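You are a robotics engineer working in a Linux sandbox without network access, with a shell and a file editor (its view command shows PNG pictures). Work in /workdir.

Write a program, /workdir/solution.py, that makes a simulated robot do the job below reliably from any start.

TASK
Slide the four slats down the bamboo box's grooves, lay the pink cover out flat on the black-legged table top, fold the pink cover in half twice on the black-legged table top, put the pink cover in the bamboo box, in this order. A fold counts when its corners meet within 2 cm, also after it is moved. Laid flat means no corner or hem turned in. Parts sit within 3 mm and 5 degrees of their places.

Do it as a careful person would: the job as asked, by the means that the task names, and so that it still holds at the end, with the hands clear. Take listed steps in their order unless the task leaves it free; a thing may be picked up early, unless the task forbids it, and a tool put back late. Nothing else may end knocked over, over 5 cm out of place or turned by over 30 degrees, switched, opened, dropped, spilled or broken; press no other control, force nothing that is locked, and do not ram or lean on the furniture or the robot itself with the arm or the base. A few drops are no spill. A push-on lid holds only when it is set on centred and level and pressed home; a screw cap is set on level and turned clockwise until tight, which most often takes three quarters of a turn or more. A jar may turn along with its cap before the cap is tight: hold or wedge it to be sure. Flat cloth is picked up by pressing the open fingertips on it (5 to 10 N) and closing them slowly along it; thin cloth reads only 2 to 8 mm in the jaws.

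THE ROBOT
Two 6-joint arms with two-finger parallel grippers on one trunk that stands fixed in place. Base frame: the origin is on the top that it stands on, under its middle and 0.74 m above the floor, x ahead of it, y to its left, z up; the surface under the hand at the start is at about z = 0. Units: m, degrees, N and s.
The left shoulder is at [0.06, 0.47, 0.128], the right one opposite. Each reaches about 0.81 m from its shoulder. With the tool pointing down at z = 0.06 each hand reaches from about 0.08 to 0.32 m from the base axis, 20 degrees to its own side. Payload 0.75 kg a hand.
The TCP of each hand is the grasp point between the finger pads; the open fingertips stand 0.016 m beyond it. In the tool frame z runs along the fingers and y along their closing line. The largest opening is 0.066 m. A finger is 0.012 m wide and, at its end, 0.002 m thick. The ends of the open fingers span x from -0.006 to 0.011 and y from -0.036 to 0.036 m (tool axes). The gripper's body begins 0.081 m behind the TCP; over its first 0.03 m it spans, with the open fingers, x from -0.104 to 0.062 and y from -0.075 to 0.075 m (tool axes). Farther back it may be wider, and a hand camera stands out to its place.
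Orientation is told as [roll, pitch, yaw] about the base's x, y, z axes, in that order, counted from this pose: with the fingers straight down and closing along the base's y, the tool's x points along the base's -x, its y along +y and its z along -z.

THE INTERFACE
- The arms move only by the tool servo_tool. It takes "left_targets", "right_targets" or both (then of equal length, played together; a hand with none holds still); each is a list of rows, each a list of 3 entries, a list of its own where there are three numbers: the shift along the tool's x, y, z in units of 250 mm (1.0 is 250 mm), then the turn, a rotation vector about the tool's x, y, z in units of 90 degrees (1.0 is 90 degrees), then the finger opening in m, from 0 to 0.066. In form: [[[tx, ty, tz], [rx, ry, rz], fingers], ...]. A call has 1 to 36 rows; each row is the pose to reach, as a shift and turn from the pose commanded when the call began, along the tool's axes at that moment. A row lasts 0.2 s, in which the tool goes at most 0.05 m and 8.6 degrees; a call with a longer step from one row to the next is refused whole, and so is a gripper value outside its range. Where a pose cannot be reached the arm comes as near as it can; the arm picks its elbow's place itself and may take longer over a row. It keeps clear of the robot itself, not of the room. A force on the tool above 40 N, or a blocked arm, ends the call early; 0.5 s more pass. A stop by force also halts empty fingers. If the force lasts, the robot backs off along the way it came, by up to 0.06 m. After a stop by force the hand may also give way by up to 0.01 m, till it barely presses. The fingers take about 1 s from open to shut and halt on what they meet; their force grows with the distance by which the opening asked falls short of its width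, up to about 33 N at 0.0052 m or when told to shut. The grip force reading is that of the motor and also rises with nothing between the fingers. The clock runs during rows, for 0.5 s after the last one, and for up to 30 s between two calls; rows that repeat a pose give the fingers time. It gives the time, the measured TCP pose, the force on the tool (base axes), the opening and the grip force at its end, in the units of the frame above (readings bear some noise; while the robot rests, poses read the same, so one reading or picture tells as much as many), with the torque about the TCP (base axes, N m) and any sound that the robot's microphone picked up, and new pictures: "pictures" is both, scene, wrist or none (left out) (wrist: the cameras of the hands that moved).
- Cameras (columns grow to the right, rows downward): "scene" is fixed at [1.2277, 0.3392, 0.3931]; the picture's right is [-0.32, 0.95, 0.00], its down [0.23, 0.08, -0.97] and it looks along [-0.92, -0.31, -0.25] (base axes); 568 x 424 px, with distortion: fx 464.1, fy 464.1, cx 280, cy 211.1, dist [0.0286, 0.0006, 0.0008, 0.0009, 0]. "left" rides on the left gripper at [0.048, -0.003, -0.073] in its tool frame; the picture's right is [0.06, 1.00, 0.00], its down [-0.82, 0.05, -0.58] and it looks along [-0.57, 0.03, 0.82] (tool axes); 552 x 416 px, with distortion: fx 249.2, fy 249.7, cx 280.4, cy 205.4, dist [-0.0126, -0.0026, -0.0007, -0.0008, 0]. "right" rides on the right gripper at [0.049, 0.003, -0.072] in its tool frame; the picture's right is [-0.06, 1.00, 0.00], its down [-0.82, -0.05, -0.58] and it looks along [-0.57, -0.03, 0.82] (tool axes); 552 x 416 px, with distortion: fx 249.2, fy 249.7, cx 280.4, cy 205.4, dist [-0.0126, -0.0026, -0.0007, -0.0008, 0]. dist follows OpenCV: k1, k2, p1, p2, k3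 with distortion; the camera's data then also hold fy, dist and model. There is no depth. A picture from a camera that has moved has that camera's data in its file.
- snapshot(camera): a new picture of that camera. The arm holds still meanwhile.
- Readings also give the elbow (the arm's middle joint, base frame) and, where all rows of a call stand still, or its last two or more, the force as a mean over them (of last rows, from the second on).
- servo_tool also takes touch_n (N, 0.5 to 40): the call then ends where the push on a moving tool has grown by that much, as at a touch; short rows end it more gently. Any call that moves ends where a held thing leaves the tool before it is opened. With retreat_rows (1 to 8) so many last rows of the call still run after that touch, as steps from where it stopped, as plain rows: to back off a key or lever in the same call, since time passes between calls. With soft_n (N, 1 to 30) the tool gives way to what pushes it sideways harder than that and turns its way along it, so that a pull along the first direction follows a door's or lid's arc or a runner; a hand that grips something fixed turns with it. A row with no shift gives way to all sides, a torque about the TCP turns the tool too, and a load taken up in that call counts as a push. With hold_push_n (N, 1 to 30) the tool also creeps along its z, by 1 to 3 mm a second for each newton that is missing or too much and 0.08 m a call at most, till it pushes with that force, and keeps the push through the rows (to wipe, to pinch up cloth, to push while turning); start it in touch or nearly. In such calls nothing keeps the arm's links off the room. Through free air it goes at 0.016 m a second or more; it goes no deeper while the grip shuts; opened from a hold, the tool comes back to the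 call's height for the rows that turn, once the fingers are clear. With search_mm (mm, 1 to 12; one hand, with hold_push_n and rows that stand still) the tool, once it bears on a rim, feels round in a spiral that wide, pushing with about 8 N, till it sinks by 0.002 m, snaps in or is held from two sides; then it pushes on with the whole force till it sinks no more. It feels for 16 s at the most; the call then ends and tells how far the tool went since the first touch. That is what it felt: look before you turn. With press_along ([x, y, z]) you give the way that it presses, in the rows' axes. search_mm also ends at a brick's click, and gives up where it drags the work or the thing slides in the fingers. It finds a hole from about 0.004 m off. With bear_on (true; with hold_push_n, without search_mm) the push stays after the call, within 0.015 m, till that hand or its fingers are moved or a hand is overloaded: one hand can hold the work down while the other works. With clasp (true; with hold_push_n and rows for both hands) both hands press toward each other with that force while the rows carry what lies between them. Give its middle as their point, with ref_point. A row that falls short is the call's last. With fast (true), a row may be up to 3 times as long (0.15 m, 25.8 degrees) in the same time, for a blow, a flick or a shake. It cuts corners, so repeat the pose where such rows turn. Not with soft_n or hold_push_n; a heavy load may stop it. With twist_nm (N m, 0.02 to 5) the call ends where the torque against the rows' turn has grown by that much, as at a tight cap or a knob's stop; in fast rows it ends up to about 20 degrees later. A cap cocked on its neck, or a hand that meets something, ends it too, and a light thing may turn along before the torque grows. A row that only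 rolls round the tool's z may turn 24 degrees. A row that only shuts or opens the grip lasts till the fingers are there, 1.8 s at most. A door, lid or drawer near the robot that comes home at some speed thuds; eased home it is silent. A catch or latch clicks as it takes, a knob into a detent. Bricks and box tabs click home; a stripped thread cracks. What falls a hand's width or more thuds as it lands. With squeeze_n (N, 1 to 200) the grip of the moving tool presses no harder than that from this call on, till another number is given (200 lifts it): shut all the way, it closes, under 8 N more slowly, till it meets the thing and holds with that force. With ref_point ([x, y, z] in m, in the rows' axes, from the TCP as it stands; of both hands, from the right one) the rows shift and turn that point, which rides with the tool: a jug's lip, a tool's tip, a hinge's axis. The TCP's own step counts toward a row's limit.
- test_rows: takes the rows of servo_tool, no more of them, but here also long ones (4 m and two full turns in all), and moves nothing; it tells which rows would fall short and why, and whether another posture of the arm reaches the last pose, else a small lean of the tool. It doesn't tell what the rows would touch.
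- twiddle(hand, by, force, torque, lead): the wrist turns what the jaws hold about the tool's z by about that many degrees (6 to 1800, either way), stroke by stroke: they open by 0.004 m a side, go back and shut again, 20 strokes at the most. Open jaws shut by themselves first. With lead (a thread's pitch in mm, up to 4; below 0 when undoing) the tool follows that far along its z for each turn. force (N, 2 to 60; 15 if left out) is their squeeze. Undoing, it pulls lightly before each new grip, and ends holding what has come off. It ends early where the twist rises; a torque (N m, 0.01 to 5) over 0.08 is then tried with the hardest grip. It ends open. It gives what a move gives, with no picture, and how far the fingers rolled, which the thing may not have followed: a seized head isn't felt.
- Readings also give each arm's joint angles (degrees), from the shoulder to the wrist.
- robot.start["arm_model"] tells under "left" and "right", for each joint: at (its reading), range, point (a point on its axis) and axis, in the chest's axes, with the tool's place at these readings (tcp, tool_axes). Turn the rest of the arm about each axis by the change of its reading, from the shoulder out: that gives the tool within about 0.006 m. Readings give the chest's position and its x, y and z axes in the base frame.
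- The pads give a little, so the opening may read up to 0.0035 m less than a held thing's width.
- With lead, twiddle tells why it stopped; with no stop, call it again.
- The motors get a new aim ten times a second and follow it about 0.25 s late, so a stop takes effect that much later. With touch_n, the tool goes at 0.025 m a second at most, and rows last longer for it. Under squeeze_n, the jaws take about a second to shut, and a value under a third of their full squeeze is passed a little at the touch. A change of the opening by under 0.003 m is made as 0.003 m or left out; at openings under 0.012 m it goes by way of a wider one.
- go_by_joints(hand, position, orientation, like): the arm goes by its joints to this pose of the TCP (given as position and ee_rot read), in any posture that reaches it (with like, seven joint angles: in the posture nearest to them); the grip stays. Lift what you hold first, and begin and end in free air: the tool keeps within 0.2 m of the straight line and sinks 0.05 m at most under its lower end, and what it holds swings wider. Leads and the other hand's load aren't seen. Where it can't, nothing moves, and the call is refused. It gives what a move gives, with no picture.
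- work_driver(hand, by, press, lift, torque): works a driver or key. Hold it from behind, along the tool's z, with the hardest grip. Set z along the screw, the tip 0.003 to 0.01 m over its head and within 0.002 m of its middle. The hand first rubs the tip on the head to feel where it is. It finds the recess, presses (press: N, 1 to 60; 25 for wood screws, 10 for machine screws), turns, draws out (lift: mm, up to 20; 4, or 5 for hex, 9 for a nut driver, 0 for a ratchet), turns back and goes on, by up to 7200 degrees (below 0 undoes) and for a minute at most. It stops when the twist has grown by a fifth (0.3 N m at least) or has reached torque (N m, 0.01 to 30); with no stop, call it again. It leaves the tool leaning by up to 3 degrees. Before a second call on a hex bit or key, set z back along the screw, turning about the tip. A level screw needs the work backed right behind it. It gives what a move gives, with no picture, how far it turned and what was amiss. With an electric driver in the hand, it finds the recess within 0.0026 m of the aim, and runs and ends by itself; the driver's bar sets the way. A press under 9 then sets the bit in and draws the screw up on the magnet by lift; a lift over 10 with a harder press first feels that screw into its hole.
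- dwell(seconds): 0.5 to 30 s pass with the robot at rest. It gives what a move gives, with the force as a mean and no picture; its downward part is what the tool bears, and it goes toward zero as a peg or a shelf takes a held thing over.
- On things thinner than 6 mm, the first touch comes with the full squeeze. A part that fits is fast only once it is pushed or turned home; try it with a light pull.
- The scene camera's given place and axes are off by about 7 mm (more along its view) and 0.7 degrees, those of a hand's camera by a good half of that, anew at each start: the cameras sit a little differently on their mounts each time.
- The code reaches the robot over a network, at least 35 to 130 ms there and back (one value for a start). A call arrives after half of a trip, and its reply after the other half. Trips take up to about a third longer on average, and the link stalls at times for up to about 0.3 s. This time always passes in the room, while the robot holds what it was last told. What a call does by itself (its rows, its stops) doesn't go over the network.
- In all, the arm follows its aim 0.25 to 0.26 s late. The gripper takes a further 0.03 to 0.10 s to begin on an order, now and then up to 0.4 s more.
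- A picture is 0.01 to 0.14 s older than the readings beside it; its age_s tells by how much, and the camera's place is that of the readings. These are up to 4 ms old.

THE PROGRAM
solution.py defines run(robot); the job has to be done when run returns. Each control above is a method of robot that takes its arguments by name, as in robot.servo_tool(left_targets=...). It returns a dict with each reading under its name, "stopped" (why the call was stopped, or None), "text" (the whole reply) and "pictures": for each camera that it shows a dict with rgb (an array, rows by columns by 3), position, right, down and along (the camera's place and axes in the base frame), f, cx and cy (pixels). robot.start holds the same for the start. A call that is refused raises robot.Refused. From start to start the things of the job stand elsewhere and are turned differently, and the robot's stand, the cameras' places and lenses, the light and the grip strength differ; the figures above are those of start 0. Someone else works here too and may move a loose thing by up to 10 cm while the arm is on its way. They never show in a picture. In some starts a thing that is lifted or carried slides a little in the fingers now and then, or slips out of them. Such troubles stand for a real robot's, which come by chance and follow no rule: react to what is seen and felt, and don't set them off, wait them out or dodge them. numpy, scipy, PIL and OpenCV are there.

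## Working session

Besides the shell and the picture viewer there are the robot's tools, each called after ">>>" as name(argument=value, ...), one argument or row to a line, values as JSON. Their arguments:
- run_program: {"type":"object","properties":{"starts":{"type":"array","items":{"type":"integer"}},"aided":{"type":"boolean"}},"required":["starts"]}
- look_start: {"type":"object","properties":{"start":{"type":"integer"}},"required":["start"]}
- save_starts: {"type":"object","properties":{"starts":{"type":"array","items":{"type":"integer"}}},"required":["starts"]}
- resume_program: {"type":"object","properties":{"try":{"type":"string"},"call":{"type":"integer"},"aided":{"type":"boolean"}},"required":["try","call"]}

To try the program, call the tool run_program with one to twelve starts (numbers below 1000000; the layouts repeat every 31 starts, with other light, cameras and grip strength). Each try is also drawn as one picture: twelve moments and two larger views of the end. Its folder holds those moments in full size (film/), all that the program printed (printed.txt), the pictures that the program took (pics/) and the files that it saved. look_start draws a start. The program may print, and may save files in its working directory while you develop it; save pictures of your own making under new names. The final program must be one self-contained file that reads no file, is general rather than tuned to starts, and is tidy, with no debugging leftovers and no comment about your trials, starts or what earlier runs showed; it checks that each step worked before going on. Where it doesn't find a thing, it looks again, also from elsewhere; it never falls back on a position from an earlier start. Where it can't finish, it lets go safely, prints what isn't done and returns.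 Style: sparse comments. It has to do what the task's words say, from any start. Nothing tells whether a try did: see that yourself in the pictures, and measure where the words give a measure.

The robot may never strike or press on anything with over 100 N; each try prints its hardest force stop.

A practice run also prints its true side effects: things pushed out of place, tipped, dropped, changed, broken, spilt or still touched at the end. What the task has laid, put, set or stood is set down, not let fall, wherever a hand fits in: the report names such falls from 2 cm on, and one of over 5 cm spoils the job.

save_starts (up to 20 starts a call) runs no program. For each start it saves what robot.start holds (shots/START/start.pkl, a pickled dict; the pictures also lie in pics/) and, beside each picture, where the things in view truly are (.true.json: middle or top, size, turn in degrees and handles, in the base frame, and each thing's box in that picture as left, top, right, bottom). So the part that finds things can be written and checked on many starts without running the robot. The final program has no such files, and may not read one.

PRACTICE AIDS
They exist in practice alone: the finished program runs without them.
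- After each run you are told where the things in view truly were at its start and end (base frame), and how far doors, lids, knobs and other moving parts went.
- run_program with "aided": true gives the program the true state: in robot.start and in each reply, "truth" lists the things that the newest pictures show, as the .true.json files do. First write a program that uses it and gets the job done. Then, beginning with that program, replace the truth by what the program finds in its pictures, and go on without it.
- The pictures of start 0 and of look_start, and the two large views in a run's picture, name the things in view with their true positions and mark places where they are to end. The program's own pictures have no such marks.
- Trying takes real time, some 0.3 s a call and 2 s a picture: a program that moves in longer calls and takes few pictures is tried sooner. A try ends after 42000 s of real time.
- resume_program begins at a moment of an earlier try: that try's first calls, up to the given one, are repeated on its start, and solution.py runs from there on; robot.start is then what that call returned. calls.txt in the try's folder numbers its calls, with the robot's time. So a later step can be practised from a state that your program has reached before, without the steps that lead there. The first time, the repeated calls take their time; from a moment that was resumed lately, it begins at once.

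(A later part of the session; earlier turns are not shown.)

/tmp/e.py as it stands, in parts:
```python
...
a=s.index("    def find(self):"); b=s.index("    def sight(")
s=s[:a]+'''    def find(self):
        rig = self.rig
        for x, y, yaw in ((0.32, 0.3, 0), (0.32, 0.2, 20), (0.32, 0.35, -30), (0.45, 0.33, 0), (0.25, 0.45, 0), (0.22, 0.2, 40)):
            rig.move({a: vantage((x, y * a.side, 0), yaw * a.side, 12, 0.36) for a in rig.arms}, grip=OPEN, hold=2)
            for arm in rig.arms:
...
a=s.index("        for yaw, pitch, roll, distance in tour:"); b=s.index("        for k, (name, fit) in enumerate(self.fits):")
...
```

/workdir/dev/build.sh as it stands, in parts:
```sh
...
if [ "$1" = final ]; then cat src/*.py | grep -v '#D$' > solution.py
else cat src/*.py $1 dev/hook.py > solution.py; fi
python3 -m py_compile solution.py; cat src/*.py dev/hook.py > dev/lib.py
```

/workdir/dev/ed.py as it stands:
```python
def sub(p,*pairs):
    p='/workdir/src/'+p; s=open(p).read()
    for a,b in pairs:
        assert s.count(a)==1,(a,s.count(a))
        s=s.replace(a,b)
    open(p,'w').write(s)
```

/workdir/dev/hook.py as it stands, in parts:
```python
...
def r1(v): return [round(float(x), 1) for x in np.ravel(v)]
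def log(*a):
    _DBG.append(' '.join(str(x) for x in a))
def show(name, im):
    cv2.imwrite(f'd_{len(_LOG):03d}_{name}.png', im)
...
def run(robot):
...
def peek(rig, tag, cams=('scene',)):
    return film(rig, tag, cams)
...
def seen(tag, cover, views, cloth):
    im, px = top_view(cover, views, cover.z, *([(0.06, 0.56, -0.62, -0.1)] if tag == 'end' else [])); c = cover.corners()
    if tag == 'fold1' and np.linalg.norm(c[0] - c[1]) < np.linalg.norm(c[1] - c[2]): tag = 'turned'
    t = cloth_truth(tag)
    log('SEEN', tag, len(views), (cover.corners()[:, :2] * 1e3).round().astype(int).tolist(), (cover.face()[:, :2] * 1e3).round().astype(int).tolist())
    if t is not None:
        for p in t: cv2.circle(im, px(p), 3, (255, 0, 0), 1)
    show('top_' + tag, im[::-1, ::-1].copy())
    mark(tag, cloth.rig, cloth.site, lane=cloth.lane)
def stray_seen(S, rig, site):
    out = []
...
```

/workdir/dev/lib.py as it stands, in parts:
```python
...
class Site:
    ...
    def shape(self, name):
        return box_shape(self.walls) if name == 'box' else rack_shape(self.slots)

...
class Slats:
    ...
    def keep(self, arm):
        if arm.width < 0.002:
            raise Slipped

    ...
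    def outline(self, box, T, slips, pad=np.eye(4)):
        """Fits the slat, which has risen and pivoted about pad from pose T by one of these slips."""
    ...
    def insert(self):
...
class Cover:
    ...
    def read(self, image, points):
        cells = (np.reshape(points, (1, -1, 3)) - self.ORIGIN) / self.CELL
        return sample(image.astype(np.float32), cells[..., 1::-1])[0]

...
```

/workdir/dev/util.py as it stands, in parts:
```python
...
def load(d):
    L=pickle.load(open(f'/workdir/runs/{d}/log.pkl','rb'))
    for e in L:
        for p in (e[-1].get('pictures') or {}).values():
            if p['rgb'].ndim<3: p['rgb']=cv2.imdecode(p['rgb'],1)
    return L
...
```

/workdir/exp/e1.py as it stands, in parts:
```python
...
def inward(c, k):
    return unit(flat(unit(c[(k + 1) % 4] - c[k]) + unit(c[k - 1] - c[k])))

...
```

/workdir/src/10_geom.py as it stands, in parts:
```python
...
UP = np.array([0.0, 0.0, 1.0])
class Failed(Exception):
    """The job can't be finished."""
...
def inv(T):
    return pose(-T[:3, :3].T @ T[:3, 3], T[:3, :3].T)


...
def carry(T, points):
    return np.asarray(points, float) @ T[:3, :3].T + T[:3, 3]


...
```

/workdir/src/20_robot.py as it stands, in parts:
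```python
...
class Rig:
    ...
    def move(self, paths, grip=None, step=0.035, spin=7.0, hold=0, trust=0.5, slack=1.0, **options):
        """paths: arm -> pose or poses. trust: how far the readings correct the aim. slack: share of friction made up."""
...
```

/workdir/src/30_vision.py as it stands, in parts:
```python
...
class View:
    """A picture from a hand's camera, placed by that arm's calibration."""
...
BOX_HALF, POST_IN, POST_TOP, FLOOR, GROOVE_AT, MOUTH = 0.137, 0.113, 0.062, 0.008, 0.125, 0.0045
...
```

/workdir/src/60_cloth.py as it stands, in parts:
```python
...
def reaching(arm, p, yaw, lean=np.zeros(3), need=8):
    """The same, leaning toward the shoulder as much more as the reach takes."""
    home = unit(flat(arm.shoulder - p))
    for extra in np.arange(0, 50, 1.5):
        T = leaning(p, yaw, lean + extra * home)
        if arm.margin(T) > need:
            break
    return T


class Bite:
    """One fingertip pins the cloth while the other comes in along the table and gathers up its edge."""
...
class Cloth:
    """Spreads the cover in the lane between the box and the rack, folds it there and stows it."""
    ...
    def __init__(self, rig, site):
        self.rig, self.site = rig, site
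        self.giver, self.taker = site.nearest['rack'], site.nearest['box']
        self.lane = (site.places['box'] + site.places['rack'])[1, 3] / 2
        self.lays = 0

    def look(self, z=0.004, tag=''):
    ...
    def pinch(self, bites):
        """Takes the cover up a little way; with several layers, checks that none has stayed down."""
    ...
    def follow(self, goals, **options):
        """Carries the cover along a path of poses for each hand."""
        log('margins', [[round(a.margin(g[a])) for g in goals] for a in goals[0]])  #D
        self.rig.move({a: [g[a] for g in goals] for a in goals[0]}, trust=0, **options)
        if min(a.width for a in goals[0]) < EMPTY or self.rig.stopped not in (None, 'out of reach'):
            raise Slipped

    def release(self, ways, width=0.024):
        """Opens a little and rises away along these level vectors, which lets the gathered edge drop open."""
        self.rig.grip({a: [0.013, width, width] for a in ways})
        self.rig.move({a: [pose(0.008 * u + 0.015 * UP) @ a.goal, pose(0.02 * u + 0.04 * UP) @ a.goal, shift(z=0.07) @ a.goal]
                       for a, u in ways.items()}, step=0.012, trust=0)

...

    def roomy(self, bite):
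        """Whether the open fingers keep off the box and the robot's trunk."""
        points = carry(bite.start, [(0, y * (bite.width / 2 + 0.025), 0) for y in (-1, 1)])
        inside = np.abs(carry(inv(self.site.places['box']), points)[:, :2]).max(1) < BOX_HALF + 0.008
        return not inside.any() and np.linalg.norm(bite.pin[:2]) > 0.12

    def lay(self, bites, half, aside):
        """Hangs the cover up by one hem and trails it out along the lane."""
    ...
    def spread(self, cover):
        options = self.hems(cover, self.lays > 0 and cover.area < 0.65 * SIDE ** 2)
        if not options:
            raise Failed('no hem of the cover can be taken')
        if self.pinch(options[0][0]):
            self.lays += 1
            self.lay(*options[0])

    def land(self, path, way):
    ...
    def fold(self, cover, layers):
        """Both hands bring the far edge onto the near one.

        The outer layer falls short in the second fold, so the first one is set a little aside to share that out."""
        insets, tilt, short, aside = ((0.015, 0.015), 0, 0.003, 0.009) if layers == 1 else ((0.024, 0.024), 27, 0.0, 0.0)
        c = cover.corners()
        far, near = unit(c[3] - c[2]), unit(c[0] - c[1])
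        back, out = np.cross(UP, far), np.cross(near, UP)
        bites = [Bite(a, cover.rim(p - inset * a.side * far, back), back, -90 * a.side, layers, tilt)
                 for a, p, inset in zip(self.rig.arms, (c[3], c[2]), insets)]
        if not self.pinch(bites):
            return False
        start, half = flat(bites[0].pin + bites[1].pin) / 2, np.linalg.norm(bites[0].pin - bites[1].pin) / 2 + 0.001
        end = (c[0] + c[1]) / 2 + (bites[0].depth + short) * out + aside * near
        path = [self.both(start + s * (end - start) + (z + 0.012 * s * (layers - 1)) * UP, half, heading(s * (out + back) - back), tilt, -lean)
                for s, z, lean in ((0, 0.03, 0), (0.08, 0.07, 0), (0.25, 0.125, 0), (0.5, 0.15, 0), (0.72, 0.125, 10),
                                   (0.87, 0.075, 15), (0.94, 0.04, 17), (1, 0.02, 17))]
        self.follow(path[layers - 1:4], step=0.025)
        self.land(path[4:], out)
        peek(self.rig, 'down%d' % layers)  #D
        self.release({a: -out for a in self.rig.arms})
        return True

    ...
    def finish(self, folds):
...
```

```bash
cd /workdir && cat src/35_survey.py; python3 dev/fs.py 048; cat dev/fs.py; grep -h "FOLDED\|INBOX" runs/048_*/printed.txt | head -80
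```

```text
# ---------------------------------------------------------------- finding the box and the rack

def vantage(target, yaw, pitch, distance, roll=0.0):
    """The pose from which a hand's camera has the target just clear of the fingertips."""
    T = tool((0, 0, 0), yaw, pitch, roll)
    return pose(target - carry(T, np.array([0.048, 0, -0.073]) + distance * np.array([-0.375, 0, 0.927]))) @ T


class Site:
    """Where the box and the rack stand and what they hold."""
    PERIOD = {'box': 90, 'rack': 180}

    def __init__(self, rig):
        self.rig = rig
        self.places, self.nearest, self.fits = {}, {}, []
        self.walls, self.slots = [], [0, 1, 2, 3]

    def shape(self, name):
        return box_shape(self.walls) if name == 'box' else rack_shape(self.slots)

    def find(self):
        rig = self.rig
        for x, y, yaw in ((0.32, 0.3, 0), (0.32, 0.2, 20), (0.32, 0.35, -30), (0.45, 0.33, 0), (0.25, 0.45, 0), (0.22, 0.2, 40)):
            rig.move({a: vantage((x, y * a.side, 0), yaw * a.side, 12, 0.36) for a in rig.arms}, grip=OPEN, hold=2)
            for arm in rig.arms:
                if arm in self.nearest.values():
                    continue
                view = rig.look(arm)
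                fits = {n: search(view, self.shape(n), p, 8, 4) for n, p in self.PERIOD.items() if n not in self.places}
                log('find', {n: (round(float(f.score), 2), f.count, len(f.shape.P)) for n, f in fits.items()})  #D
                name = max(fits, key=lambda n: fits[n].quality)
                if fits[name].score > 0.7 and fits[name].quality > 0.55:
                    self.places[name], self.nearest[name] = on_table(fits[name].T), arm
                    self.fits.append((name, fits[name]))
            if len(self.places) == 2:
                return calibrate(rig.arms, self.fits, self.places)
        raise Failed('the %s was not found' % ' and the '.join(n for n in self.PERIOD if n not in self.places))

    def lessons(self, arm, name):
        return sum(fit.view.arm is arm and key.startswith(name) for key, fit in self.fits)

    def learn(self, arm, name, mm, degrees):
        """Adds one picture of a thing to the calibration."""
        view, T, shape = self.rig.look(arm), self.places[name], self.shape(name)
        known = self.lessons(arm, name) > 1
        fit = best_fit(view, shape, T, view.doubt(T, mm, degrees if known else 1.5 * degrees), tries=25)
        if fit.score < 0.6:
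            found = search(view, shape, self.PERIOD[name], mm, degrees, T)
            if found.score > 0.7 and found.quality > 0.5:
                fit = found
                if np.linalg.norm(gap(T, fit.T)[:3]) > (0.025 if known else 0.06):
                    earlier = '%s %d' % (name, len(self.places))
                    self.fits = [(earlier if key == name else key, f) for key, f in self.fits]
                    self.places[earlier], self.places[name] = T, on_table(fit.T)
        e = gap(view.hand, T @ inv(fit.T) @ view.hand)  #D
        log('learn', arm.name, name, round(fit.score, 2), fit.count, r1(e[:3] * 1e3), np.round(np.degrees(e[3:]), 2))  #D
        if fit.score > (0.64 if known else 0.68) and fit.quality > 0.45:
            self.fits.append((name, fit))
            calibrate(self.rig.arms, self.fits, self.places)

    def sight(self, arm, name, slat=None):
        """Fits a thing in a new picture, past a slat at this pose, and follows it if it has been moved."""
        view, T, shape = self.rig.look(arm), self.places[name], self.shape(name)
        if slat is not None:
            corners = carry(inv(T) @ slat, CUBE * SLAT)
            shape.blocks.append([corners.min(0), corners.max(0)])
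        fit = best_fit(view, shape, T, view.doubt(T, 2, 0.5) + spread((3, 3, 0), (0, 0, 1.2)), 0.72, 6)
        if fit.score < 0.55 or fit.count < 120:
            found = search(view, shape, self.PERIOD[name], 2, 0.6, T)
            log('search', name, round(fit.score, 2), fit.count, round(found.score, 2), found.count, r1(gap(T, found.T)[:3] * 1e3))  #D
            if found.score > max(0.55, fit.score + 0.1) and found.count > 120:
                fit = found
        e = gap(self.places[name], fit.T)  #D
        log('sight', arm.name, name, round(fit.score, 2), fit.count, round(fit.quality, 2), r1(e[:3] * 1e3), np.round(np.degrees(e[3:]), 2))  #D
        show(name, draw(fit))  #D
        if fit.score > 0.45 and fit.count > 120:
            self.places[name] = on_table(fit.T)
        return fit

    def survey(self):
        """Views both things from many sides, which calibrates the arms against the table and each other."""
        rig = self.rig
        self.find()
        tour = ((0, 0, 0, 0.3), (25, 15, -15, 0.3), (70, 10, 0, 0.28), (90, 0, 15, 0.26), (20, 22, 22, 0.27),
                (-60, 5, 0, 0.3), (-15, -15, -15, 0.26))
        for k, (yaw, pitch, roll, distance) in enumerate(2 * tour):
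            goals = {arm: vantage(self.places[name][:3, 3], yaw * arm.side, pitch, distance, roll * arm.side)
                     for name, arm in self.nearest.items() if k < len(tour) or self.lessons(arm, name) < 6}
            goals = {a: T for a, T in goals.items() if a.margin(T) > 3}
            if goals:
                rig.move(goals, hold=2)
            for name, arm in self.nearest.items():
                if arm in goals:
                    self.learn(arm, name, 5, 2)
        rig.move({a: a.rest for a in rig.arms})
        for name, other in self.nearest.items():
            arm = rig.other(other)
            for x, yaw, pitch in ((0.32, -90, -30), (0.22, -65, -25), (0.36, -110, -20), (0.28, -80, -35), (0.34, -100, -28)):
                if self.lessons(arm, name) < 3:
                    rig.move({arm: tool((x, 0.02 * arm.side, 0.22), yaw * arm.side, pitch)}, hold=2)
                    self.learn(arm, name, 14, 1.2)
            rig.move({arm: arm.rest})
        for k, (name, fit) in enumerate(self.fits):
            again = Fit(fit.view, fit.shape, self.places[name], fit.view.doubt(self.places[name], 2, 0.5))
            self.fits[k] = name, max(fit, again, key=lambda f: f.score)
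        calibrate(rig.arms, self.fits, self.places)
        log('chi', [round(f.chi) for n, f in self.fits])  #D
        for a in rig.arms: log(a.name, r1(np.degrees(a.offsets)), r1(a.base[:3] * 1e3), np.round(np.degrees(a.base[3:]), 2), r1(a.mount[:3] * 1e3), np.round(np.degrees(a.mount[3:]), 2))  #D
        for n, T in self.places.items(): log(n, r1(T[:2, 3] * 1e3), round(heading(T[:3, 0]), 2))  #D


048_9 p4.0/6.2 F1.0@130,130 p5.2/3.2 | 1: L10,14 R-4,19 | t: n-13,11 f-18,-2 p9.4/8.8 | 2: -12,10 -8,-10 -5,-13 z19 [24] p8.7 | e: -14,13 -4,-5 -1,-10 z17 [26]
048_10 p3.9/4.3 F0.98@133,143 p5.6/3.0 | 1: L5,9 R0,8 | t: n-6,5 f-8,2 p7.9/6.4 | 2: -7,4 -14,4 0,1 z16 [15] p8.8 | e: -9,1 -10,-2 5,-5 z19 [15]
048_11 p5.3/4.2 F0.99@122,127 p4.6/4.2 | 1: L6,11 R-3,10 | t: n-9,6 f-10,-1 p9.8/10.9 | 2: -9,5 -8,-2 9,-2 z18 [19] p9.1 | e: -9,4 -6,-2 12,-5 z18 [23]
048_12 p4.2/3.4 F1.0@130,137 p3.8/3.6 | 1: L6,12 R-5,14 | t: n-10,7 f-14,-3 p9.1/7.8 | 2: -10,6 -14,1 -5,3 z22 [14] p8.7 | e: -11,4 -12,2 3,2 z19 [15]
048_13 p4.3/4.9 F1.0@140,145 p4.3/3.7 | 1: L4,14 R-11,16 | t: n-14,5 f-17,-9 p7.8/7.1 | 2: -14,5 -3,-2 -1,10 z18 [15] p9.0 | e: -14,10 -2,1 2,9 z18 [17]
048_14 p3.9/4.5 F0.99@130,139 p4.2/3.6 | 1: L6,9 R-8,14 | t: n-8,6 f-14,-7 p8.4/7.5 | 2: -8,5 -11,-1 -6,1 z23 [11] p9.6 | e: -13,10 -11,8 -6,8 z20 [16]
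048_15 p3.6/4.6 F0.99@127,128 p3.9/4.9 | 1: L5,13 R-2,11 | t: n-10,6 f-11,-1 p8.8/8.5 | 2: -9,5 -15,-1 -1,-2 z22 [15] p8.7 | e: -9,6 -10,0 5,-4 z21 [17]
048_16 p2.6/5.2 F1.0@114,133 p5.5/3.6 | 1: L7,10 R-7,13 | t: n-10,8 f-12,-3 p10.9/7.3 | 2: -9,6 -9,-8 -3,-7 z22 [14] p8.6 | e: -11,5 -8,-9 0,-11 z20 [19]
048_17 p4.0/5.5 F0.99@129,131 p3.0/5.1 F1.0@146,134 p4.0/6.8 | 1: L7,8 R-5,12 | t: n-8,7 f-11,-5 p11.4/7.6 | 2: -8,3 -8,-7 2,-9 z23 [16] p8.9 | e: -14,7 -12,-4 -3,-5 z20 [16]
048_18 p4.2/4.2 F0.89@164,162 p4.2/4.2 F0.99@135,128 p4.6/3.8 F1.0@144,149 p4.9/7.3 | 1: L5,7 R-2,15 | t: n-7,6 f-14,-1 p11.2/8.0 | 2: -7,6 -5,-3 9,-3 z23 [18] p9.1 | e: -7,4 -6,-3 5,-7 z20 [16]
048_19 p4.2/4.8 F0.97@137,142 p3.2/4.2 F1.0@148,152 p4.2/7.9 | 1: L3,5 R3,10 | t: n-4,3 f-9,4 p11.4/7.7 | 2: -4,1 -11,-2 -1,-9 z22 [12] p8.7 | e: -10,-5 -15,-10 -3,-20 z19 [20]
048_20 p4.2/4.2 F0.88@168,127 p3.2/4.0 F0.99@143,140 p4.2/5.4 | 1: L3,8 R-5,10 | t: n-7,4 f-8,-3 p8.6/8.6 | 2: -6,0 -10,-5 1,-4 z20 [11] p9.0 | e: -16,4 -14,0 -6,-2 z19 [16]
"""fs.py RUNPREFIX: per start, fold offsets by truth (layers ordered bottom..top)"""
import sys,glob,re,ast,numpy as np,itertools
def rows(f):
    for l in open(f):
        l=l.replace('np.float64','')
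        if l.startswith('TRUE'):
            m=re.match(r'TRUE (\S+) (\[\[.*\]\]) (\S+)',l); yield m[1],np.array(ast.literal_eval(m[2])),float(m[3])
        elif l.startswith('PINCH'): yield 'P',[round(x[1]*1e3,1) for x in ast.literal_eval(l[6:])],0
for d in sorted(glob.glob(f'/workdir/runs/{sys.argv[1]}*'),key=lambda d:(d.split('/')[-1][:3],int(d.split('start')[1]))):
    out=[]; o=None; last=None
    for tag,c,op in rows(d+'/dbg.txt'):
        if tag=='P': out.append('p'+'/'.join(map(str,c))); continue
        if tag.startswith('flat'):
            m=c.mean(0); o=np.argsort([(np.degrees(np.arctan2(*(p-m)[1::-1]))-90)%360 for p in c])
            if op>0.5 or tag!='flat0': out.append(f'F{op}@{c[o[0],0]},{c[o[0],1]}')
        elif o is None: continue
        elif tag=='fold1': c=c[o]; out.append('| 1: L%d,%d R%d,%d'%(*(c[3]-c[0])[:2],*(c[2]-c[1])[:2]))
        elif tag=='turned': c=c[o]; out.append('| t: n%d,%d f%d,%d'%(*(c[3]-c[0])[:2],*(c[2]-c[1])[:2]))
        elif tag in('fold2','end','pat','fixed'):
            c=c[o][[0,3,2,1]]; e=c[1:]-c[0]; sp=max(np.linalg.norm((a-b)[:2]) for a,b in itertools.combinations(c,2))
            out.append(f'| {tag[0] if tag!="fold2" else 2}: '+' '.join('%d,%d'%tuple(x[:2]) for x in e)+f' z{e[2,2]} [{sp:.0f}]')
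    print(d.split('/')[-1].replace('start',''),' '.join(out))
```

```bash
cd /workdir && for d in $(ls -d runs/048_* | sort -t t -k3 -n); do echo $d $(grep -h "FOLDED 2\|INBOX" $d/dbg.txt | sed 's/np.float64//g' | tr '\n' '|'); done; ls runs/048_start9 | head -60; grep -h "TRUE end" runs/048_start9/dbg.txt
```

```text
runs/048_start9 FOLDED 2 [208.7, 191.5, 200.7, 192.5] 0.994 [[14, 0], [16, 16], [0, 15], [0, 0]]|INBOX [99.0, 115.9] 0|FOLDED 2 [194.0, 193.9, 198.1, 187.1] 0.995 [[14, -2], [20, 12], [0, 11], [-1, 0]]|
runs/048_start10 FOLDED 2 [199.5, 201.1, 199.0, 190.9] 0.994 [[15, 0], [26, 14], [-1, 16], [-1, 0]]|INBOX [102.8, 115.3] 0|FOLDED 2 [190.7, 193.3, 196.0, 188.6] 0.988 [[23, -2], [26, 13], [0, 12], [-2, 0]]|
runs/048_start11 FOLDED 2 [199.0, 198.8, 199.7, 191.9] 0.995 [[14, 0], [28, 15], [-1, 18], [0, 0]]|INBOX [102.5, 108.4] 0|FOLDED 2 [190.5, 195.5, 190.2, 190.9] 0.995 [[25, -1], [30, 13], [0, 12], [-1, 0]]|
runs/048_start12 FOLDED 2 [202.3, 198.6, 198.8, 186.7] 1.003 [[14, -1], [22, 17], [0, 15], [0, 0]]|INBOX [99.3, 107.1] 0|FOLDED 2 [182.7, 192.3, 190.2, 187.6] 0.998 [[21, 0], [24, 14], [-1, 12], [0, 0]]|
runs/048_start13 FOLDED 2 [200.3, 193.1, 205.7, 194.0] 0.998 [[15, 0], [20, 24], [0, 28], [0, 0]]|INBOX [102.2, 102.1] 0|FOLDED 2 [186.4, 194.8, 193.1, 186.1] 0.987 [[23, -1], [26, 17], [0, 13], [-1, 0]]|
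runs/048_start14 FOLDED 2 [202.7, 192.2, 204.9, 189.1] 0.988 [[15, -1], [17, 19], [1, 23], [0, 0]]|INBOX [99.6, 101.9] 0|FOLDED 2 [194.6, 194.5, 189.2, 190.5] 0.984 [[27, -4], [23, 15], [1, 12], [0, 0]]|
runs/048_start15 FOLDED 2 [201.2, 200.9, 198.4, 190.1] 0.991 [[14, -1], [22, 15], [-2, 15], [-4, 0]]|INBOX [101.0, 116.0] 0|FOLDED 2 [187.9, 188.8, 197.2, 177.8] 1.002 [[14, 0], [24, 12], [1, 12], [-1, 0]]|
runs/048_start16 FOLDED 2 [209.4, 193.7, 196.8, 192.1] 0.995 [[15, -1], [18, 21], [1, 15], [0, 0]]|INBOX [105.5, 106.8] 0|FOLDED 2 [184.5, 193.8, 191.6, 188.3] 1.015 [[15, 0], [22, 10], [1, 12], [0, 0]]|
runs/048_start17 FOLDED 2 [208.1, 196.4, 198.6, 190.6] 0.997 [[14, -1], [19, 19], [0, 15], [0, 0]]|INBOX [112.1, 100.6] 0|FOLDED 2 [190.4, 196.0, 188.9, 189.7] 0.989 [[16, -3], [24, 11], [1, 11], [0, -1]]|
runs/048_start18 FOLDED 2 [204.9, 194.1, 197.7, 189.2] 0.999 [[14, -1], [23, 16], [0, 16], [0, 0]]|INBOX [102.0, 103.1] 0|FOLDED 2 [192.8, 187.7, 191.8, 189.6] 1.001 [[22, -3], [23, 11], [2, 12], [0, 0]]|
runs/048_start19 FOLDED 2 [208.6, 195.2, 201.8, 191.1] 0.998 [[14, -1], [20, 13], [0, 15], [0, 0]]|INBOX [101.2, 112.3] 0|FOLDED 2 [188.9, 191.2, 195.2, 188.1] 1.007 [[14, 0], [20, 13], [0, 12], [0, 0]]|
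runs/048_start20 FOLDED 2 [202.6, 196.8, 204.9, 194.5] 0.989 [[15, 0], [19, 18], [0, 22], [0, 0]]|INBOX [103.2, 105.1] 0|FOLDED 2 [188.7, 193.1, 191.7, 187.6] 0.997 [[16, -1], [20, 12], [0, 12], [0, 0]]|
calls.txt
d_042_box.png
d_044_rack.png
d_053_pass.png
d_062_box.png
d_062_watch.png
d_065_box.png
d_065_watch.png
d_067_box.png
d_067_watch.png
d_069_box.png
d_069_watch.png
d_071_box.png
d_071_watch.png
d_073_box.png
d_073_watch.png
d_075_box.png
d_075_watch.png
d_077_box.png
d_077_watch.png
d_080_box.png
d_082_box.png
d_084_rack.png
d_093_pass.png
d_107_box.png
d_107_watch.png
d_112_box.png
d_112_watch.png
d_114_box.png
d_114_watch.png
d_116_box.png
d_116_watch.png
d_118_box.png
d_118_watch.png
d_120_box.png
d_120_watch.png
d_122_box.png
d_122_watch.png
d_124_box.png
d_124_watch.png
d_127_box.png
d_129_box.png
d_131_rack.png
d_139_pass.png
d_149_box.png
d_149_watch.png
d_153_box.png
d_153_watch.png
d_155_box.png
d_155_watch.png
d_157_box.png
d_157_watch.png
d_159_box.png
d_159_watch.png
d_161_box.png
d_161_watch.png
d_163_box.png
d_163_watch.png
d_165_box.png
d_165_watch.png
TRUE end [[221, -481, 14], [220, -491, 31], [217, -486, 18], [207, -468, 20]] 0.26 0.044 {}
```

```bash
cd /workdir && cat dev/tops.sh; bash dev/tops.sh 4 0.9 '048_*' 'top_fold2'; python3 -c "
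from PIL import Image; print(Image.open('/tmp/a.png').size)"
```

```text
#!/bin/bash
# tops.sh COLS SCALE RUNGLOB patterns...
cd /workdir; c=$1; s=$2; g=$3; shift; shift; shift
python3 - $c $s $(for r in runs/$g; do for p in "$@"; do ls $r/d_*$p*.png 2>/dev/null; done | sort -u; done) <<'P'
import sys; sys.path.insert(0,'dev'); from mont import mont
fs=sys.argv[3:]; mont(fs,'/tmp/a.png',int(sys.argv[1]),float(sys.argv[2]),[f.split('start')[1].split('/')[0]+' '+f.split('/d_')[1][4:-4].replace('top_','') for f in fs])
P
(1496, 1080)
```

View /tmp/a.png

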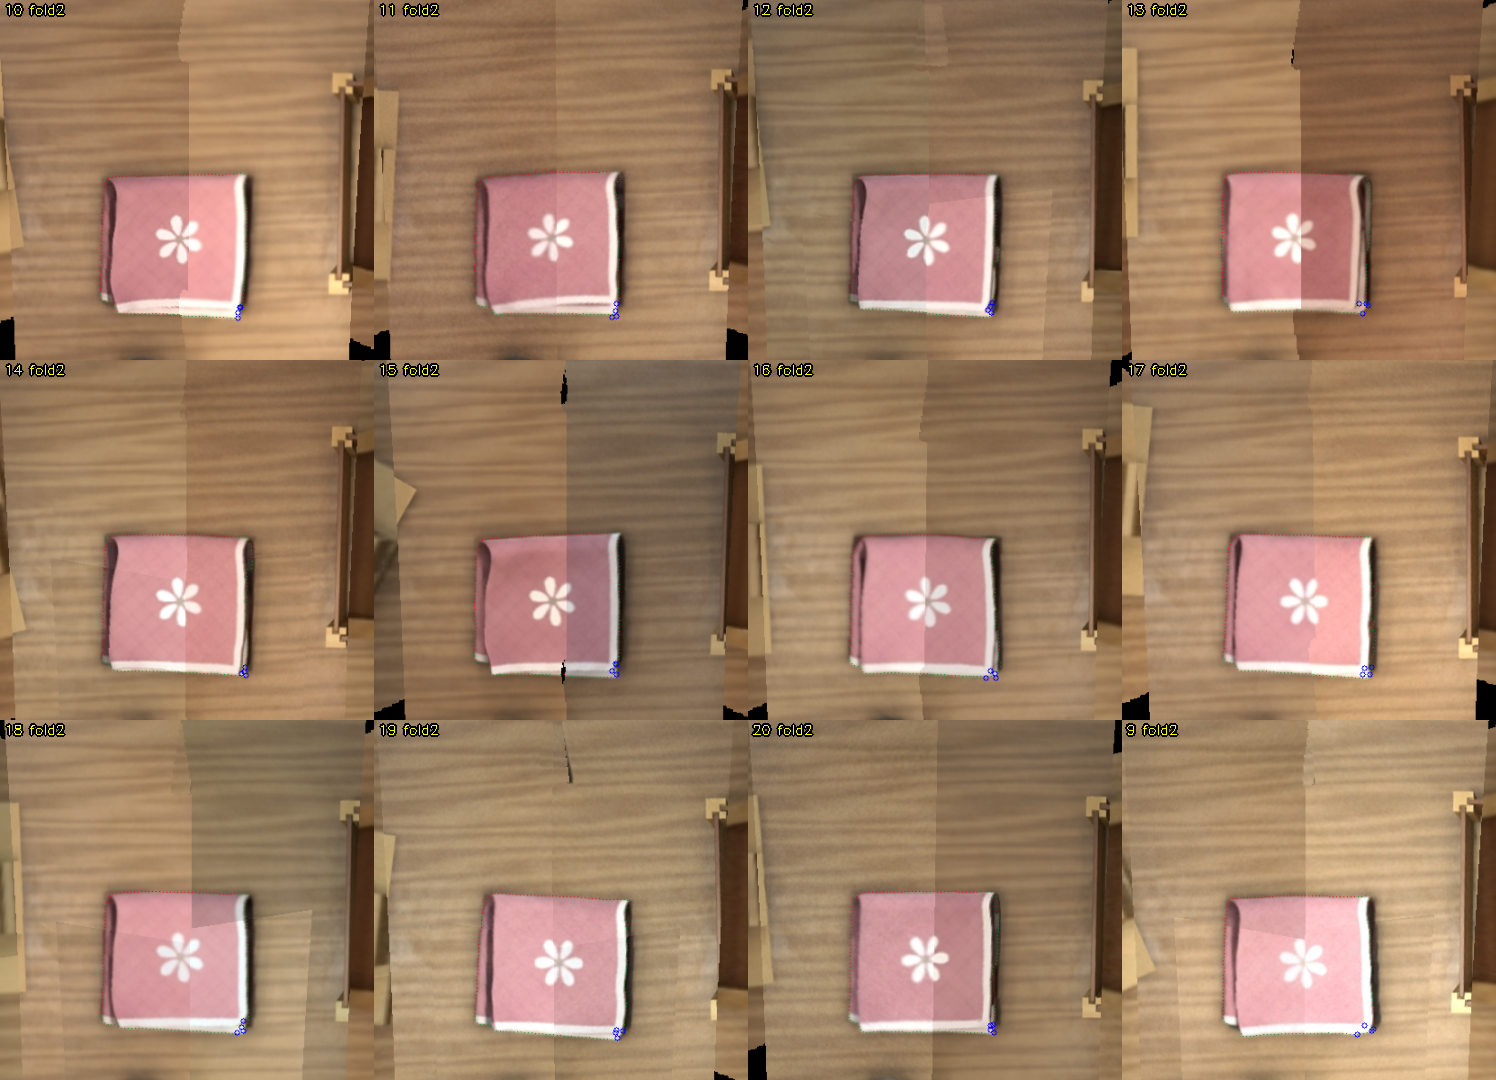

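```bash
cd /workdir && sed -n 1,110p src/30_vision.py; cat dev/resume.py
```

```text
# ---------------------------------------------------------------- pictures

def camera_pose(picture):
    u, _, vt = np.linalg.svd(np.column_stack([picture['right'], picture['down'], picture['along']]))
    return pose(picture['position'], u @ vt)


def sample(image, uv, border=cv2.BORDER_REPLICATE):
    uv = np.asarray(uv, np.float32)
    return cv2.remap(image, uv[..., 0], uv[..., 1], cv2.INTER_LINEAR, borderMode=border)


def disc(radius):
    return cv2.getStructuringElement(cv2.MORPH_ELLIPSE, (2 * radius + 1, 2 * radius + 1))


class View:
    """A picture from a hand's camera, placed by that arm's calibration."""
    FINGER = np.array([(0.007, 0, 0.017), (-0.007, 0, 0.017), (0.007, 0.003, 0.017), (0.013, 0.1, -0.034),
                       (-0.05, 0.1, -0.06), (-0.03, 0.005, -0.07)])

    def __init__(self, picture, arm):
        self.rgb = np.asarray(picture['rgb'])[..., :3]
        self.T = camera_pose(picture)
        self.K = np.array([[picture['f'], 0, picture['cx']], [0, picture.get('fy', picture['f']), picture['cy']], [0, 0, 1]])
        self.dist = np.array(picture.get('dist', np.zeros(5)), float)
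        self.image = cv2.GaussianBlur(self.rgb.astype(np.float32), (0, 0), 0.7)
        self.height, self.width = self.rgb.shape[:2]
        self.arm, self.q = arm, arm.solve(self.T @ inv(arm.lens))
        self.place()
        self.hidden = np.zeros((self.height, self.width), np.float32)
        for side in (1, -1):
            C = carry(inv(self.T) @ self.hand, (self.FINGER + [0, arm.width / 2, 0]) * [1, side, 1]) @ self.K.T
            cv2.fillConvexPoly(self.hidden, cv2.convexHull((C[:, :2] / C[:, 2:]).astype(np.int32)), 1)
        self.hidden = cv2.dilate(self.hidden, disc(3))

    def place(self):
        self.hand = self.arm.true_pose(self.q)
        self.T = self.hand @ self.arm.lens @ nudge(self.arm.mount)

    def pixels(self, points):
        C = (np.asarray(points, float) - self.T[:3, 3]) @ self.T[:3, :3]
        z = np.maximum(C[..., 2], 1e-3)
        x, y = np.clip(C[..., 0] / z, -2, 2), np.clip(C[..., 1] / z, -2, 2)
        k1, k2, p1, p2, k3 = self.dist
        r2 = x * x + y * y
        g = 1 + r2 * (k1 + r2 * (k2 + r2 * k3))
        return np.stack([self.K[0, 0] * (x * g + 2 * p1 * x * y + p2 * (r2 + 2 * x * x)) + self.K[0, 2],
                         self.K[1, 1] * (y * g + 2 * p2 * x * y + p1 * (r2 + 2 * y * y)) + self.K[1, 2]], -1)

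    def rays(self, uv):
        xy = cv2.undistortPoints(np.asarray(uv, float).reshape(-1, 1, 2), self.K, self.dist)[:, 0]
        return np.c_[xy, np.ones(len(xy))] @ self.T[:3, :3].T

    def ground(self, uv, z=0.0):
        d = self.rays(uv)
        return self.T[:3, 3] + d * ((z - self.T[2, 3]) / np.minimum(d[:, 2], -1e-3))[:, None]

    def inside(self, uv, border=3):
        return ((uv > border) & (uv < [self.width - 1 - border, self.height - 1 - border])).all(-1)

    def doubt(self, T, mm, degrees):
        """An uncertainty of the hand's pose, expressed as one of a thing at pose T."""
        A = adjoint(inv(T) @ self.hand)
        return A @ spread(mm, degrees) @ A.T


# ---------------------------------------------------------------- rigid things, fitted by their edges

SLAT = np.array([0.237, 0.006, 0.052])
BOX_HALF, POST_IN, POST_TOP, FLOOR, GROOVE_AT, MOUTH = 0.137, 0.113, 0.062, 0.008, 0.125, 0.0045
LEDGE = POST_TOP - 0.003
WIDE = (16, 12, 8, 6, 4, 3, 2, 2)
CUBE = np.array(list(itertools.product((-0.5, 0.5), repeat=3)))
RACK_HALF, RACK_SLOTS = (0.135, 0.1), (-0.075, -0.025, 0.025, 0.075)


class Shape:
    """Points on a thing's edges, and the blocks that may hide them."""

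    def __init__(self):
        self.P, self.D, self.tags, self.blocks = np.zeros((0, 3)), np.zeros((0, 3)), np.zeros(0, int), []

    def edge(self, a, b, tag=-1):
        a, b = np.array(a, float), np.array(b, float)
        length = np.linalg.norm(b - a)
        n = max(1, int(length / (0.003 if length > 0.03 else 0.0015)) - 1)
        self.P = np.vstack([self.P, a + np.outer(np.arange(1, n + 1) / (n + 1), b - a)])
        self.D = np.vstack([self.D, np.tile(unit(b - a), (n, 1))])
        self.tags = np.r_[self.tags, [tag] * n]

    def ring(self, corners, z, tag=-1):
        for a, b in zip(corners, corners[1:] + corners[:1]):
            self.edge((*a, z), (*b, z), tag)

    def block(self, centre, size, tag=-1, foot=False):
        (x0, y0, z0), (x1, y1, z1) = np.subtract(centre, np.divide(size, 2)), np.add(centre, np.divide(size, 2))
        corners = [(x0, y0), (x1, y0), (x1, y1), (x0, y1)]
        self.ring(corners, z1, tag)
        if foot:
            self.ring(corners, z0)
        for c in corners:
            self.edge((*c, z0), (*c, z1))
        self.blocks.append([(x0, y0, z0), (x1, y1, z1)])

    def visible(self, eye):
        blocks = np.array(self.blocks).reshape(-1, 2, 3)
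        d = eye - self.P
        d = np.where(np.abs(d) < 1e-9, 1e-9, d)[:, None]
        a, b = (blocks[:, 0] + 1e-4 - self.P[:, None]) / d, (blocks[:, 1] - 1e-4 - self.P[:, None]) / d
"""resume.py RUN MARK exp.py : builds solution.py that restores the mark and calls go(rig, site, extra) of exp.py"""
import sys,pickle,base64,subprocess
run,m,exp=sys.argv[1:4]
st=pickle.load(open(f'/workdir/runs/{run}/marks.pkl','rb'))[m]
open('/tmp/extra.py','w').write(open(exp).read()+f'''
import pickle as _p, base64 as _b
_ST = _p.loads(_b.b64decode({base64.b64encode(pickle.dumps(st))!r}))
_BASE = {st['call']}
def run(robot):
    rig, site = restore(robot, _ST)
    go(rig, site, _ST['extra'])
''')
subprocess.run(['/workdir/dev/build.sh','/tmp/extra.py']); print('try',run,'call',st['call'])
```

```bash
cd /workdir && bash dev/tops.sh 4 0.8 '048_start1[1369]' 'top_end' 'shang'; python3 -c "
from PIL import Image; print(Image.open('/tmp/a.png').size)"
```

```text
(1816, 678)
```

View /tmp/a.png

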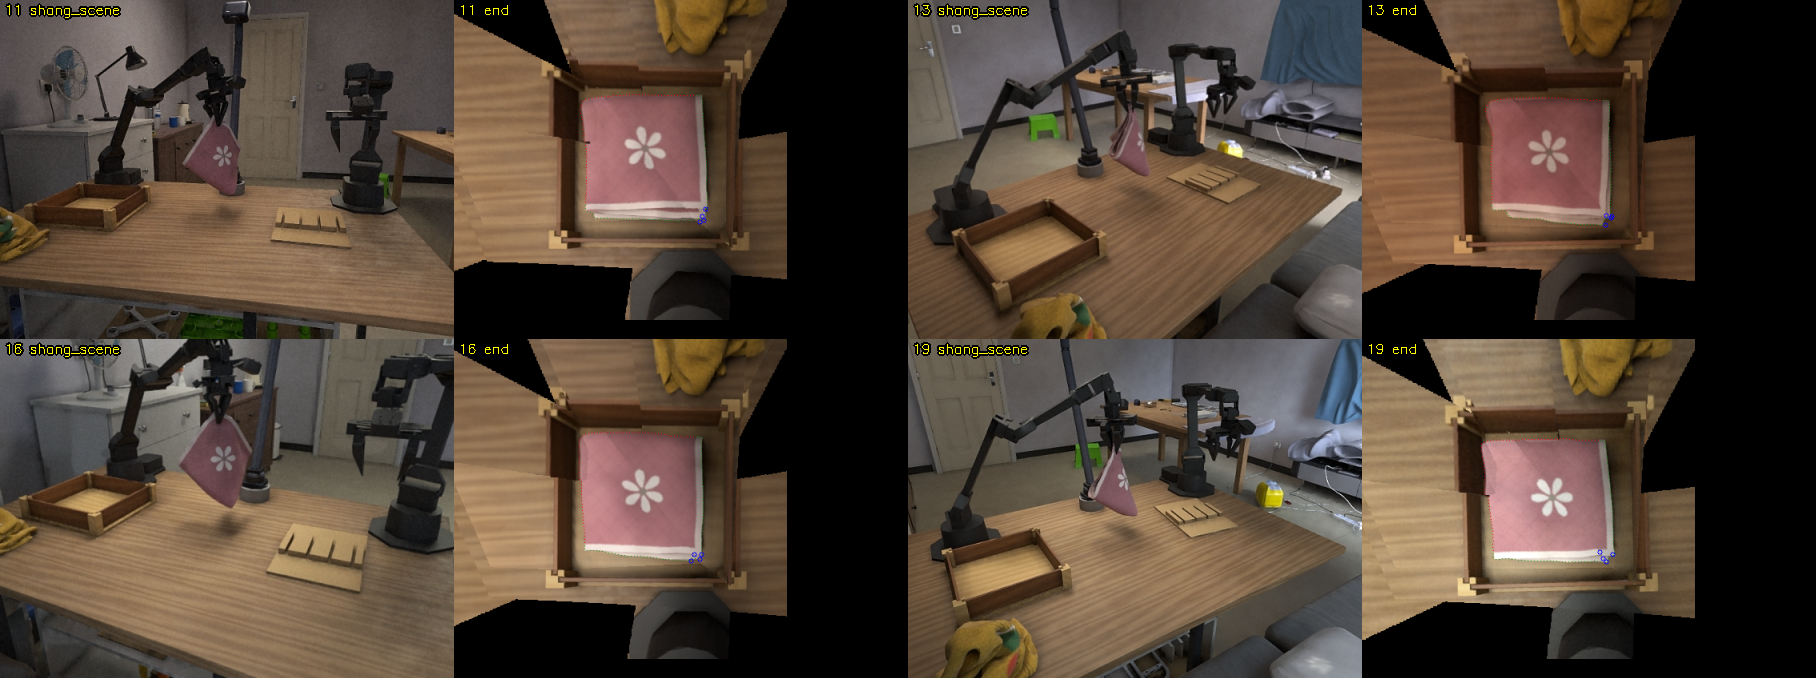

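```bash
cd /workdir && cp -r src old/src_ctx9a && python3 - <<'E'
import sys; sys.path.insert(0,'dev')
from ed import sub
sub('60_cloth.py',
("for extra in np.arange(0, 50, 1.5):","for extra in np.arange(0, 80, 1.5):"),
("((0.015, 0.015), 0, 0.003, 0.009) if layers == 1 else ((0.024, 0.024), 27, 0.0, 0.0)","(0.015, 0, -0.0005, 0.0085) if layers == 1 else (0.024, 27, -0.001, 0.003)"),
("insets, tilt, short, aside =","inset, tilt, short, aside ="),
("for a, p, inset in zip(self.rig.arms, (c[3], c[2]), insets)]","for a, p in zip(self.rig.arms, (c[3], c[2]))]"),
("        self.lays = 0\n","        self.lays, self.misses = 0, 0\n"),
('''        """Whether the open fingers keep off the box and the robot's trunk."""
        points = carry(bite.start, [(0, y * (bite.width / 2 + 0.025), 0) for y in (-1, 1)])
        inside = np.abs(carry(inv(self.site.places['box']), points)[:, :2]).max(1) < BOX_HALF + 0.008
        return not inside.any() and np.linalg.norm(bite.pin[:2]) > 0.12
''','''        """Whether the open fingers keep off the robot's trunk and the box, or off its walls if they may go inside."""
        points = carry(bite.start, [(0, y * (bite.width / 2 + 0.025), 0) for y in (-1, 1)])
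        out = np.abs(carry(inv(self.site.places['box']), points)[:, :2]).max(1)
        return (out.min() > BOX_HALF + 0.008 or inside and out.max() < POST_IN) and np.linalg.norm(bite.pin[:2]) > 0.12
'''),
("def roomy(self, bite):","def roomy(self, bite, inside=False):"),
('''        if not options:
            raise Failed('no hem of the cover can be taken')
        if self.pinch(options[0][0]):
            self.lays += 1
            self.lay(*options[0])
''','''        if self.misses >= min(3, len(options)):
            self.fetch(cover)
        elif self.pinch(options[self.misses][0]):
            self.lays, self.misses = self.lays + 1, 0
            self.lay(*options[0])
        else:
            self.misses += 1

    def fetch(self, cover):
        """One hand takes the cover where it can, best at a corner, hangs it up and trails it out in the lane."""
        arm = min(self.rig.arms, key=lambda a: np.linalg.norm(a.shoulder - cover.middle))
        tips, bites = cover.tips(), []
        for k in sorted([*tips, *range(0, len(cover.outline), 12)], key=lambda k: -(k in tips) - 2 * cover.hem[cover.run(k, -0.04, 0.04)].mean()):
            bite = Bite(arm, cover.outline[k] + 0.012 * cover.inward[k], cover.inward[k], -90 * arm.side, 0)
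            if bite.margin > 6 and self.roomy(bite, True) and cover.read(cover.mask, bite.pin)[0] > 0.5:
                bites.append(bite)
        if not bites:
            raise Failed('the cover lies out of reach')
        bite = bites[self.misses % len(bites)]
        log('FETCH', arm.name, len(bites), r1(bite.pin * 1e3), round(bite.yaw))  #D
        self.rig.move({a: a.rest for a in self.rig.arms})
        self.misses += 1
        if self.pinch([bite]):
            self.misses = 0
            yaw, y = -70 * arm.side, self.lane + 0.03 * arm.side
            self.follow([{arm: reaching(arm, bite.pin + 0.1 * UP, bite.yaw)}, {arm: reaching(arm, (bite.pin + [0.25, y, 0.7]) / 2, yaw)}], step=0.025)
            self.follow([{arm: reaching(arm, (0.12, y, 0.52), yaw)}], step=0.025, hold=3)
            peek(self.rig, 'fetch')  #D
            self.follow([{arm: reaching(arm, (x, y, z), yaw)} for x, z in ((0.18, 0.42), (0.33, 0.22), (0.49, 0.02))], step=0.025)
            self.release({arm: np.zeros(3)}, 0.03)
'''))
s=open('src/60_cloth.py').read()
s=s.replace('''        elif self.pinch(options[self.misses][0]):
            self.lays, self.misses = self.lays + 1, 0
            self.lay(*options[0])
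        else:
            self.misses += 1
''','''            return
        bites, half, aside = options[self.misses]
        self.misses += 1
        if self.pinch(bites):
            self.lays, self.misses = self.lays + 1, 0
            self.lay(bites, half, aside)
''')
open('src/60_cloth.py','w').write(s)
h=open('dev/hook.py').read()
h=h.replace("    show('top_' + tag, im[::-1, ::-1].copy())\n","    show('top_' + tag, im[::-1, ::-1].copy())\n    keep(tag, views, t, cloth)\n")
h+='''def keep(tag, views, t, cloth):
    vs = [dict(png=cv2.imencode('.png', v.rgb)[1], T=v.T, K=v.K, dist=v.dist, hidden=cv2.imencode('.png', v.hidden.astype(np.uint8))[1]) for v in views]
    _pk.dump(dict(tag=tag, views=vs, truth=t, box=cloth.site.places['box']), open(f'k_{len(_LOG):04d}_{tag}.pkl', 'wb'))
def unkeep(f):
    d = _pk.load(open(f, 'rb')); out = []
    for x in d['views']:
        v = View.__new__(View); v.rgb = cv2.imdecode(x['png'], 1); v.T, v.K, v.dist = x['T'], x['K'], x['dist']
        v.hidden = cv2.imdecode(x['hidden'], 0).astype(np.float32); v.image = cv2.GaussianBlur(v.rgb.astype(np.float32), (0, 0), 0.7)
        v.height, v.width = v.rgb.shape[:2]; out.append(v)
    d['views'] = out
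    return d
'''
open('dev/hook.py','w').write(h)
E
cat > exp/i1.py <<'E'
def go(rig, site, extra):
    cloth = Cloth(rig, site); cloth.lane = extra['lane']; cloth.lays = 1
    cloth.finish(0)
E
python3 dev/resume.py 048_start19 end exp/i1.py; grep -c . runs/048_start19/calls.txt; cat dev/l.sh
```

```text
try 048_start19 call 314
314
#!/bin/bash
cd /workdir; r=${1:-$(ls runs | tail -1)}; echo $r
sed -n '/^ROOM\|^START/,$p' runs/$r/dbg.txt | grep -v '^  snap\|^  move\|^margins\|^MARK\|^  cand\|^  File\|^    ' | sed 's/np.float64//g; s/, /,/g' | cut -c1-200
```

>>> resume_program(
  try="048_start19",
  call=314,
  aided=true,
)

```text
start 19: the program ran to its end; ended at 883 s after 129 calls; force stops 1, the hardest at 40 N; side effects: none; picture: runs/049_start19/film.png
truly, at the start (base frame, m): side slat middle [0.295, 0.35, 0.034], turned -8.0 degrees; side slat middle [0.288, 0.301, 0.034], turned -8.0 degrees; side slat middle [0.281, 0.251, 0.034], turned -8.0 degrees; side slat middle [0.274, 0.202, 0.034], turned -8.0 degrees; pink cover middle [0.355, -0.059, 0.021], its own corners [[0.281, 0.054, 0.04], [0.318, -0.106, 0.003], [0.369, -0.193, 0.003], [0.449, 0.079, 0.01]], 32% lying open; bamboo box top [0.305, -0.4, 0.009], turned 0.0 degrees; slat insert middle [0.285, 0.276, 0.012], turned -98.0 degrees; bamboo box middle [0.305, -0.4, 0.031], turned -90.0 degrees; yellow t-shirt middle [0.594, -0.5, 0.035], its own corners (two of the hem, then the upper outer ends) [[0.513, -0.495, 0.002], [0.589, -0.477, 0.001], [0.61, -0.598, 0.001], [0.533, -0.427, 0.003]], the middle of its top edge [0.686, -0.552, 0.002], 17% lying open
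truly, at the end (base frame, m): side slat middle [0.3, -0.277, 0.035], turned -179.0 degrees; side slat middle [0.428, -0.399, 0.035], turned -89.0 degrees; side slat middle [0.178, -0.403, 0.035], turned -89.0 degrees; side slat middle [0.305, -0.527, 0.035], turned -179.0 degrees; pink cover middle [0.312, -0.391, 0.022], its own corners [[0.214, -0.476, 0.022], [0.231, -0.487, 0.034], [0.223, -0.483, 0.015], [0.225, -0.471, 0.019]], 26% lying open; black-legged table top top [0.29, -0.05, 0.0], turned -90.0 degrees; bamboo box top [0.303, -0.401, 0.009], turned 1.0 degrees; slat insert middle [0.286, 0.291, 0.012], turned -98.0 degrees; bamboo box middle [0.303, -0.401, 0.031], turned -89.0 degrees; yellow t-shirt middle [0.594, -0.5, 0.035], its own corners (two of the hem, then the upper outer ends) [[0.513, -0.495, 0.002], [0.589, -0.477, 0.001], [0.61, -0.598, 0.001], [0.533, -0.427, 0.003]], the middle of its top edge [0.686, -0.552, 0.002], 17% lying open
```

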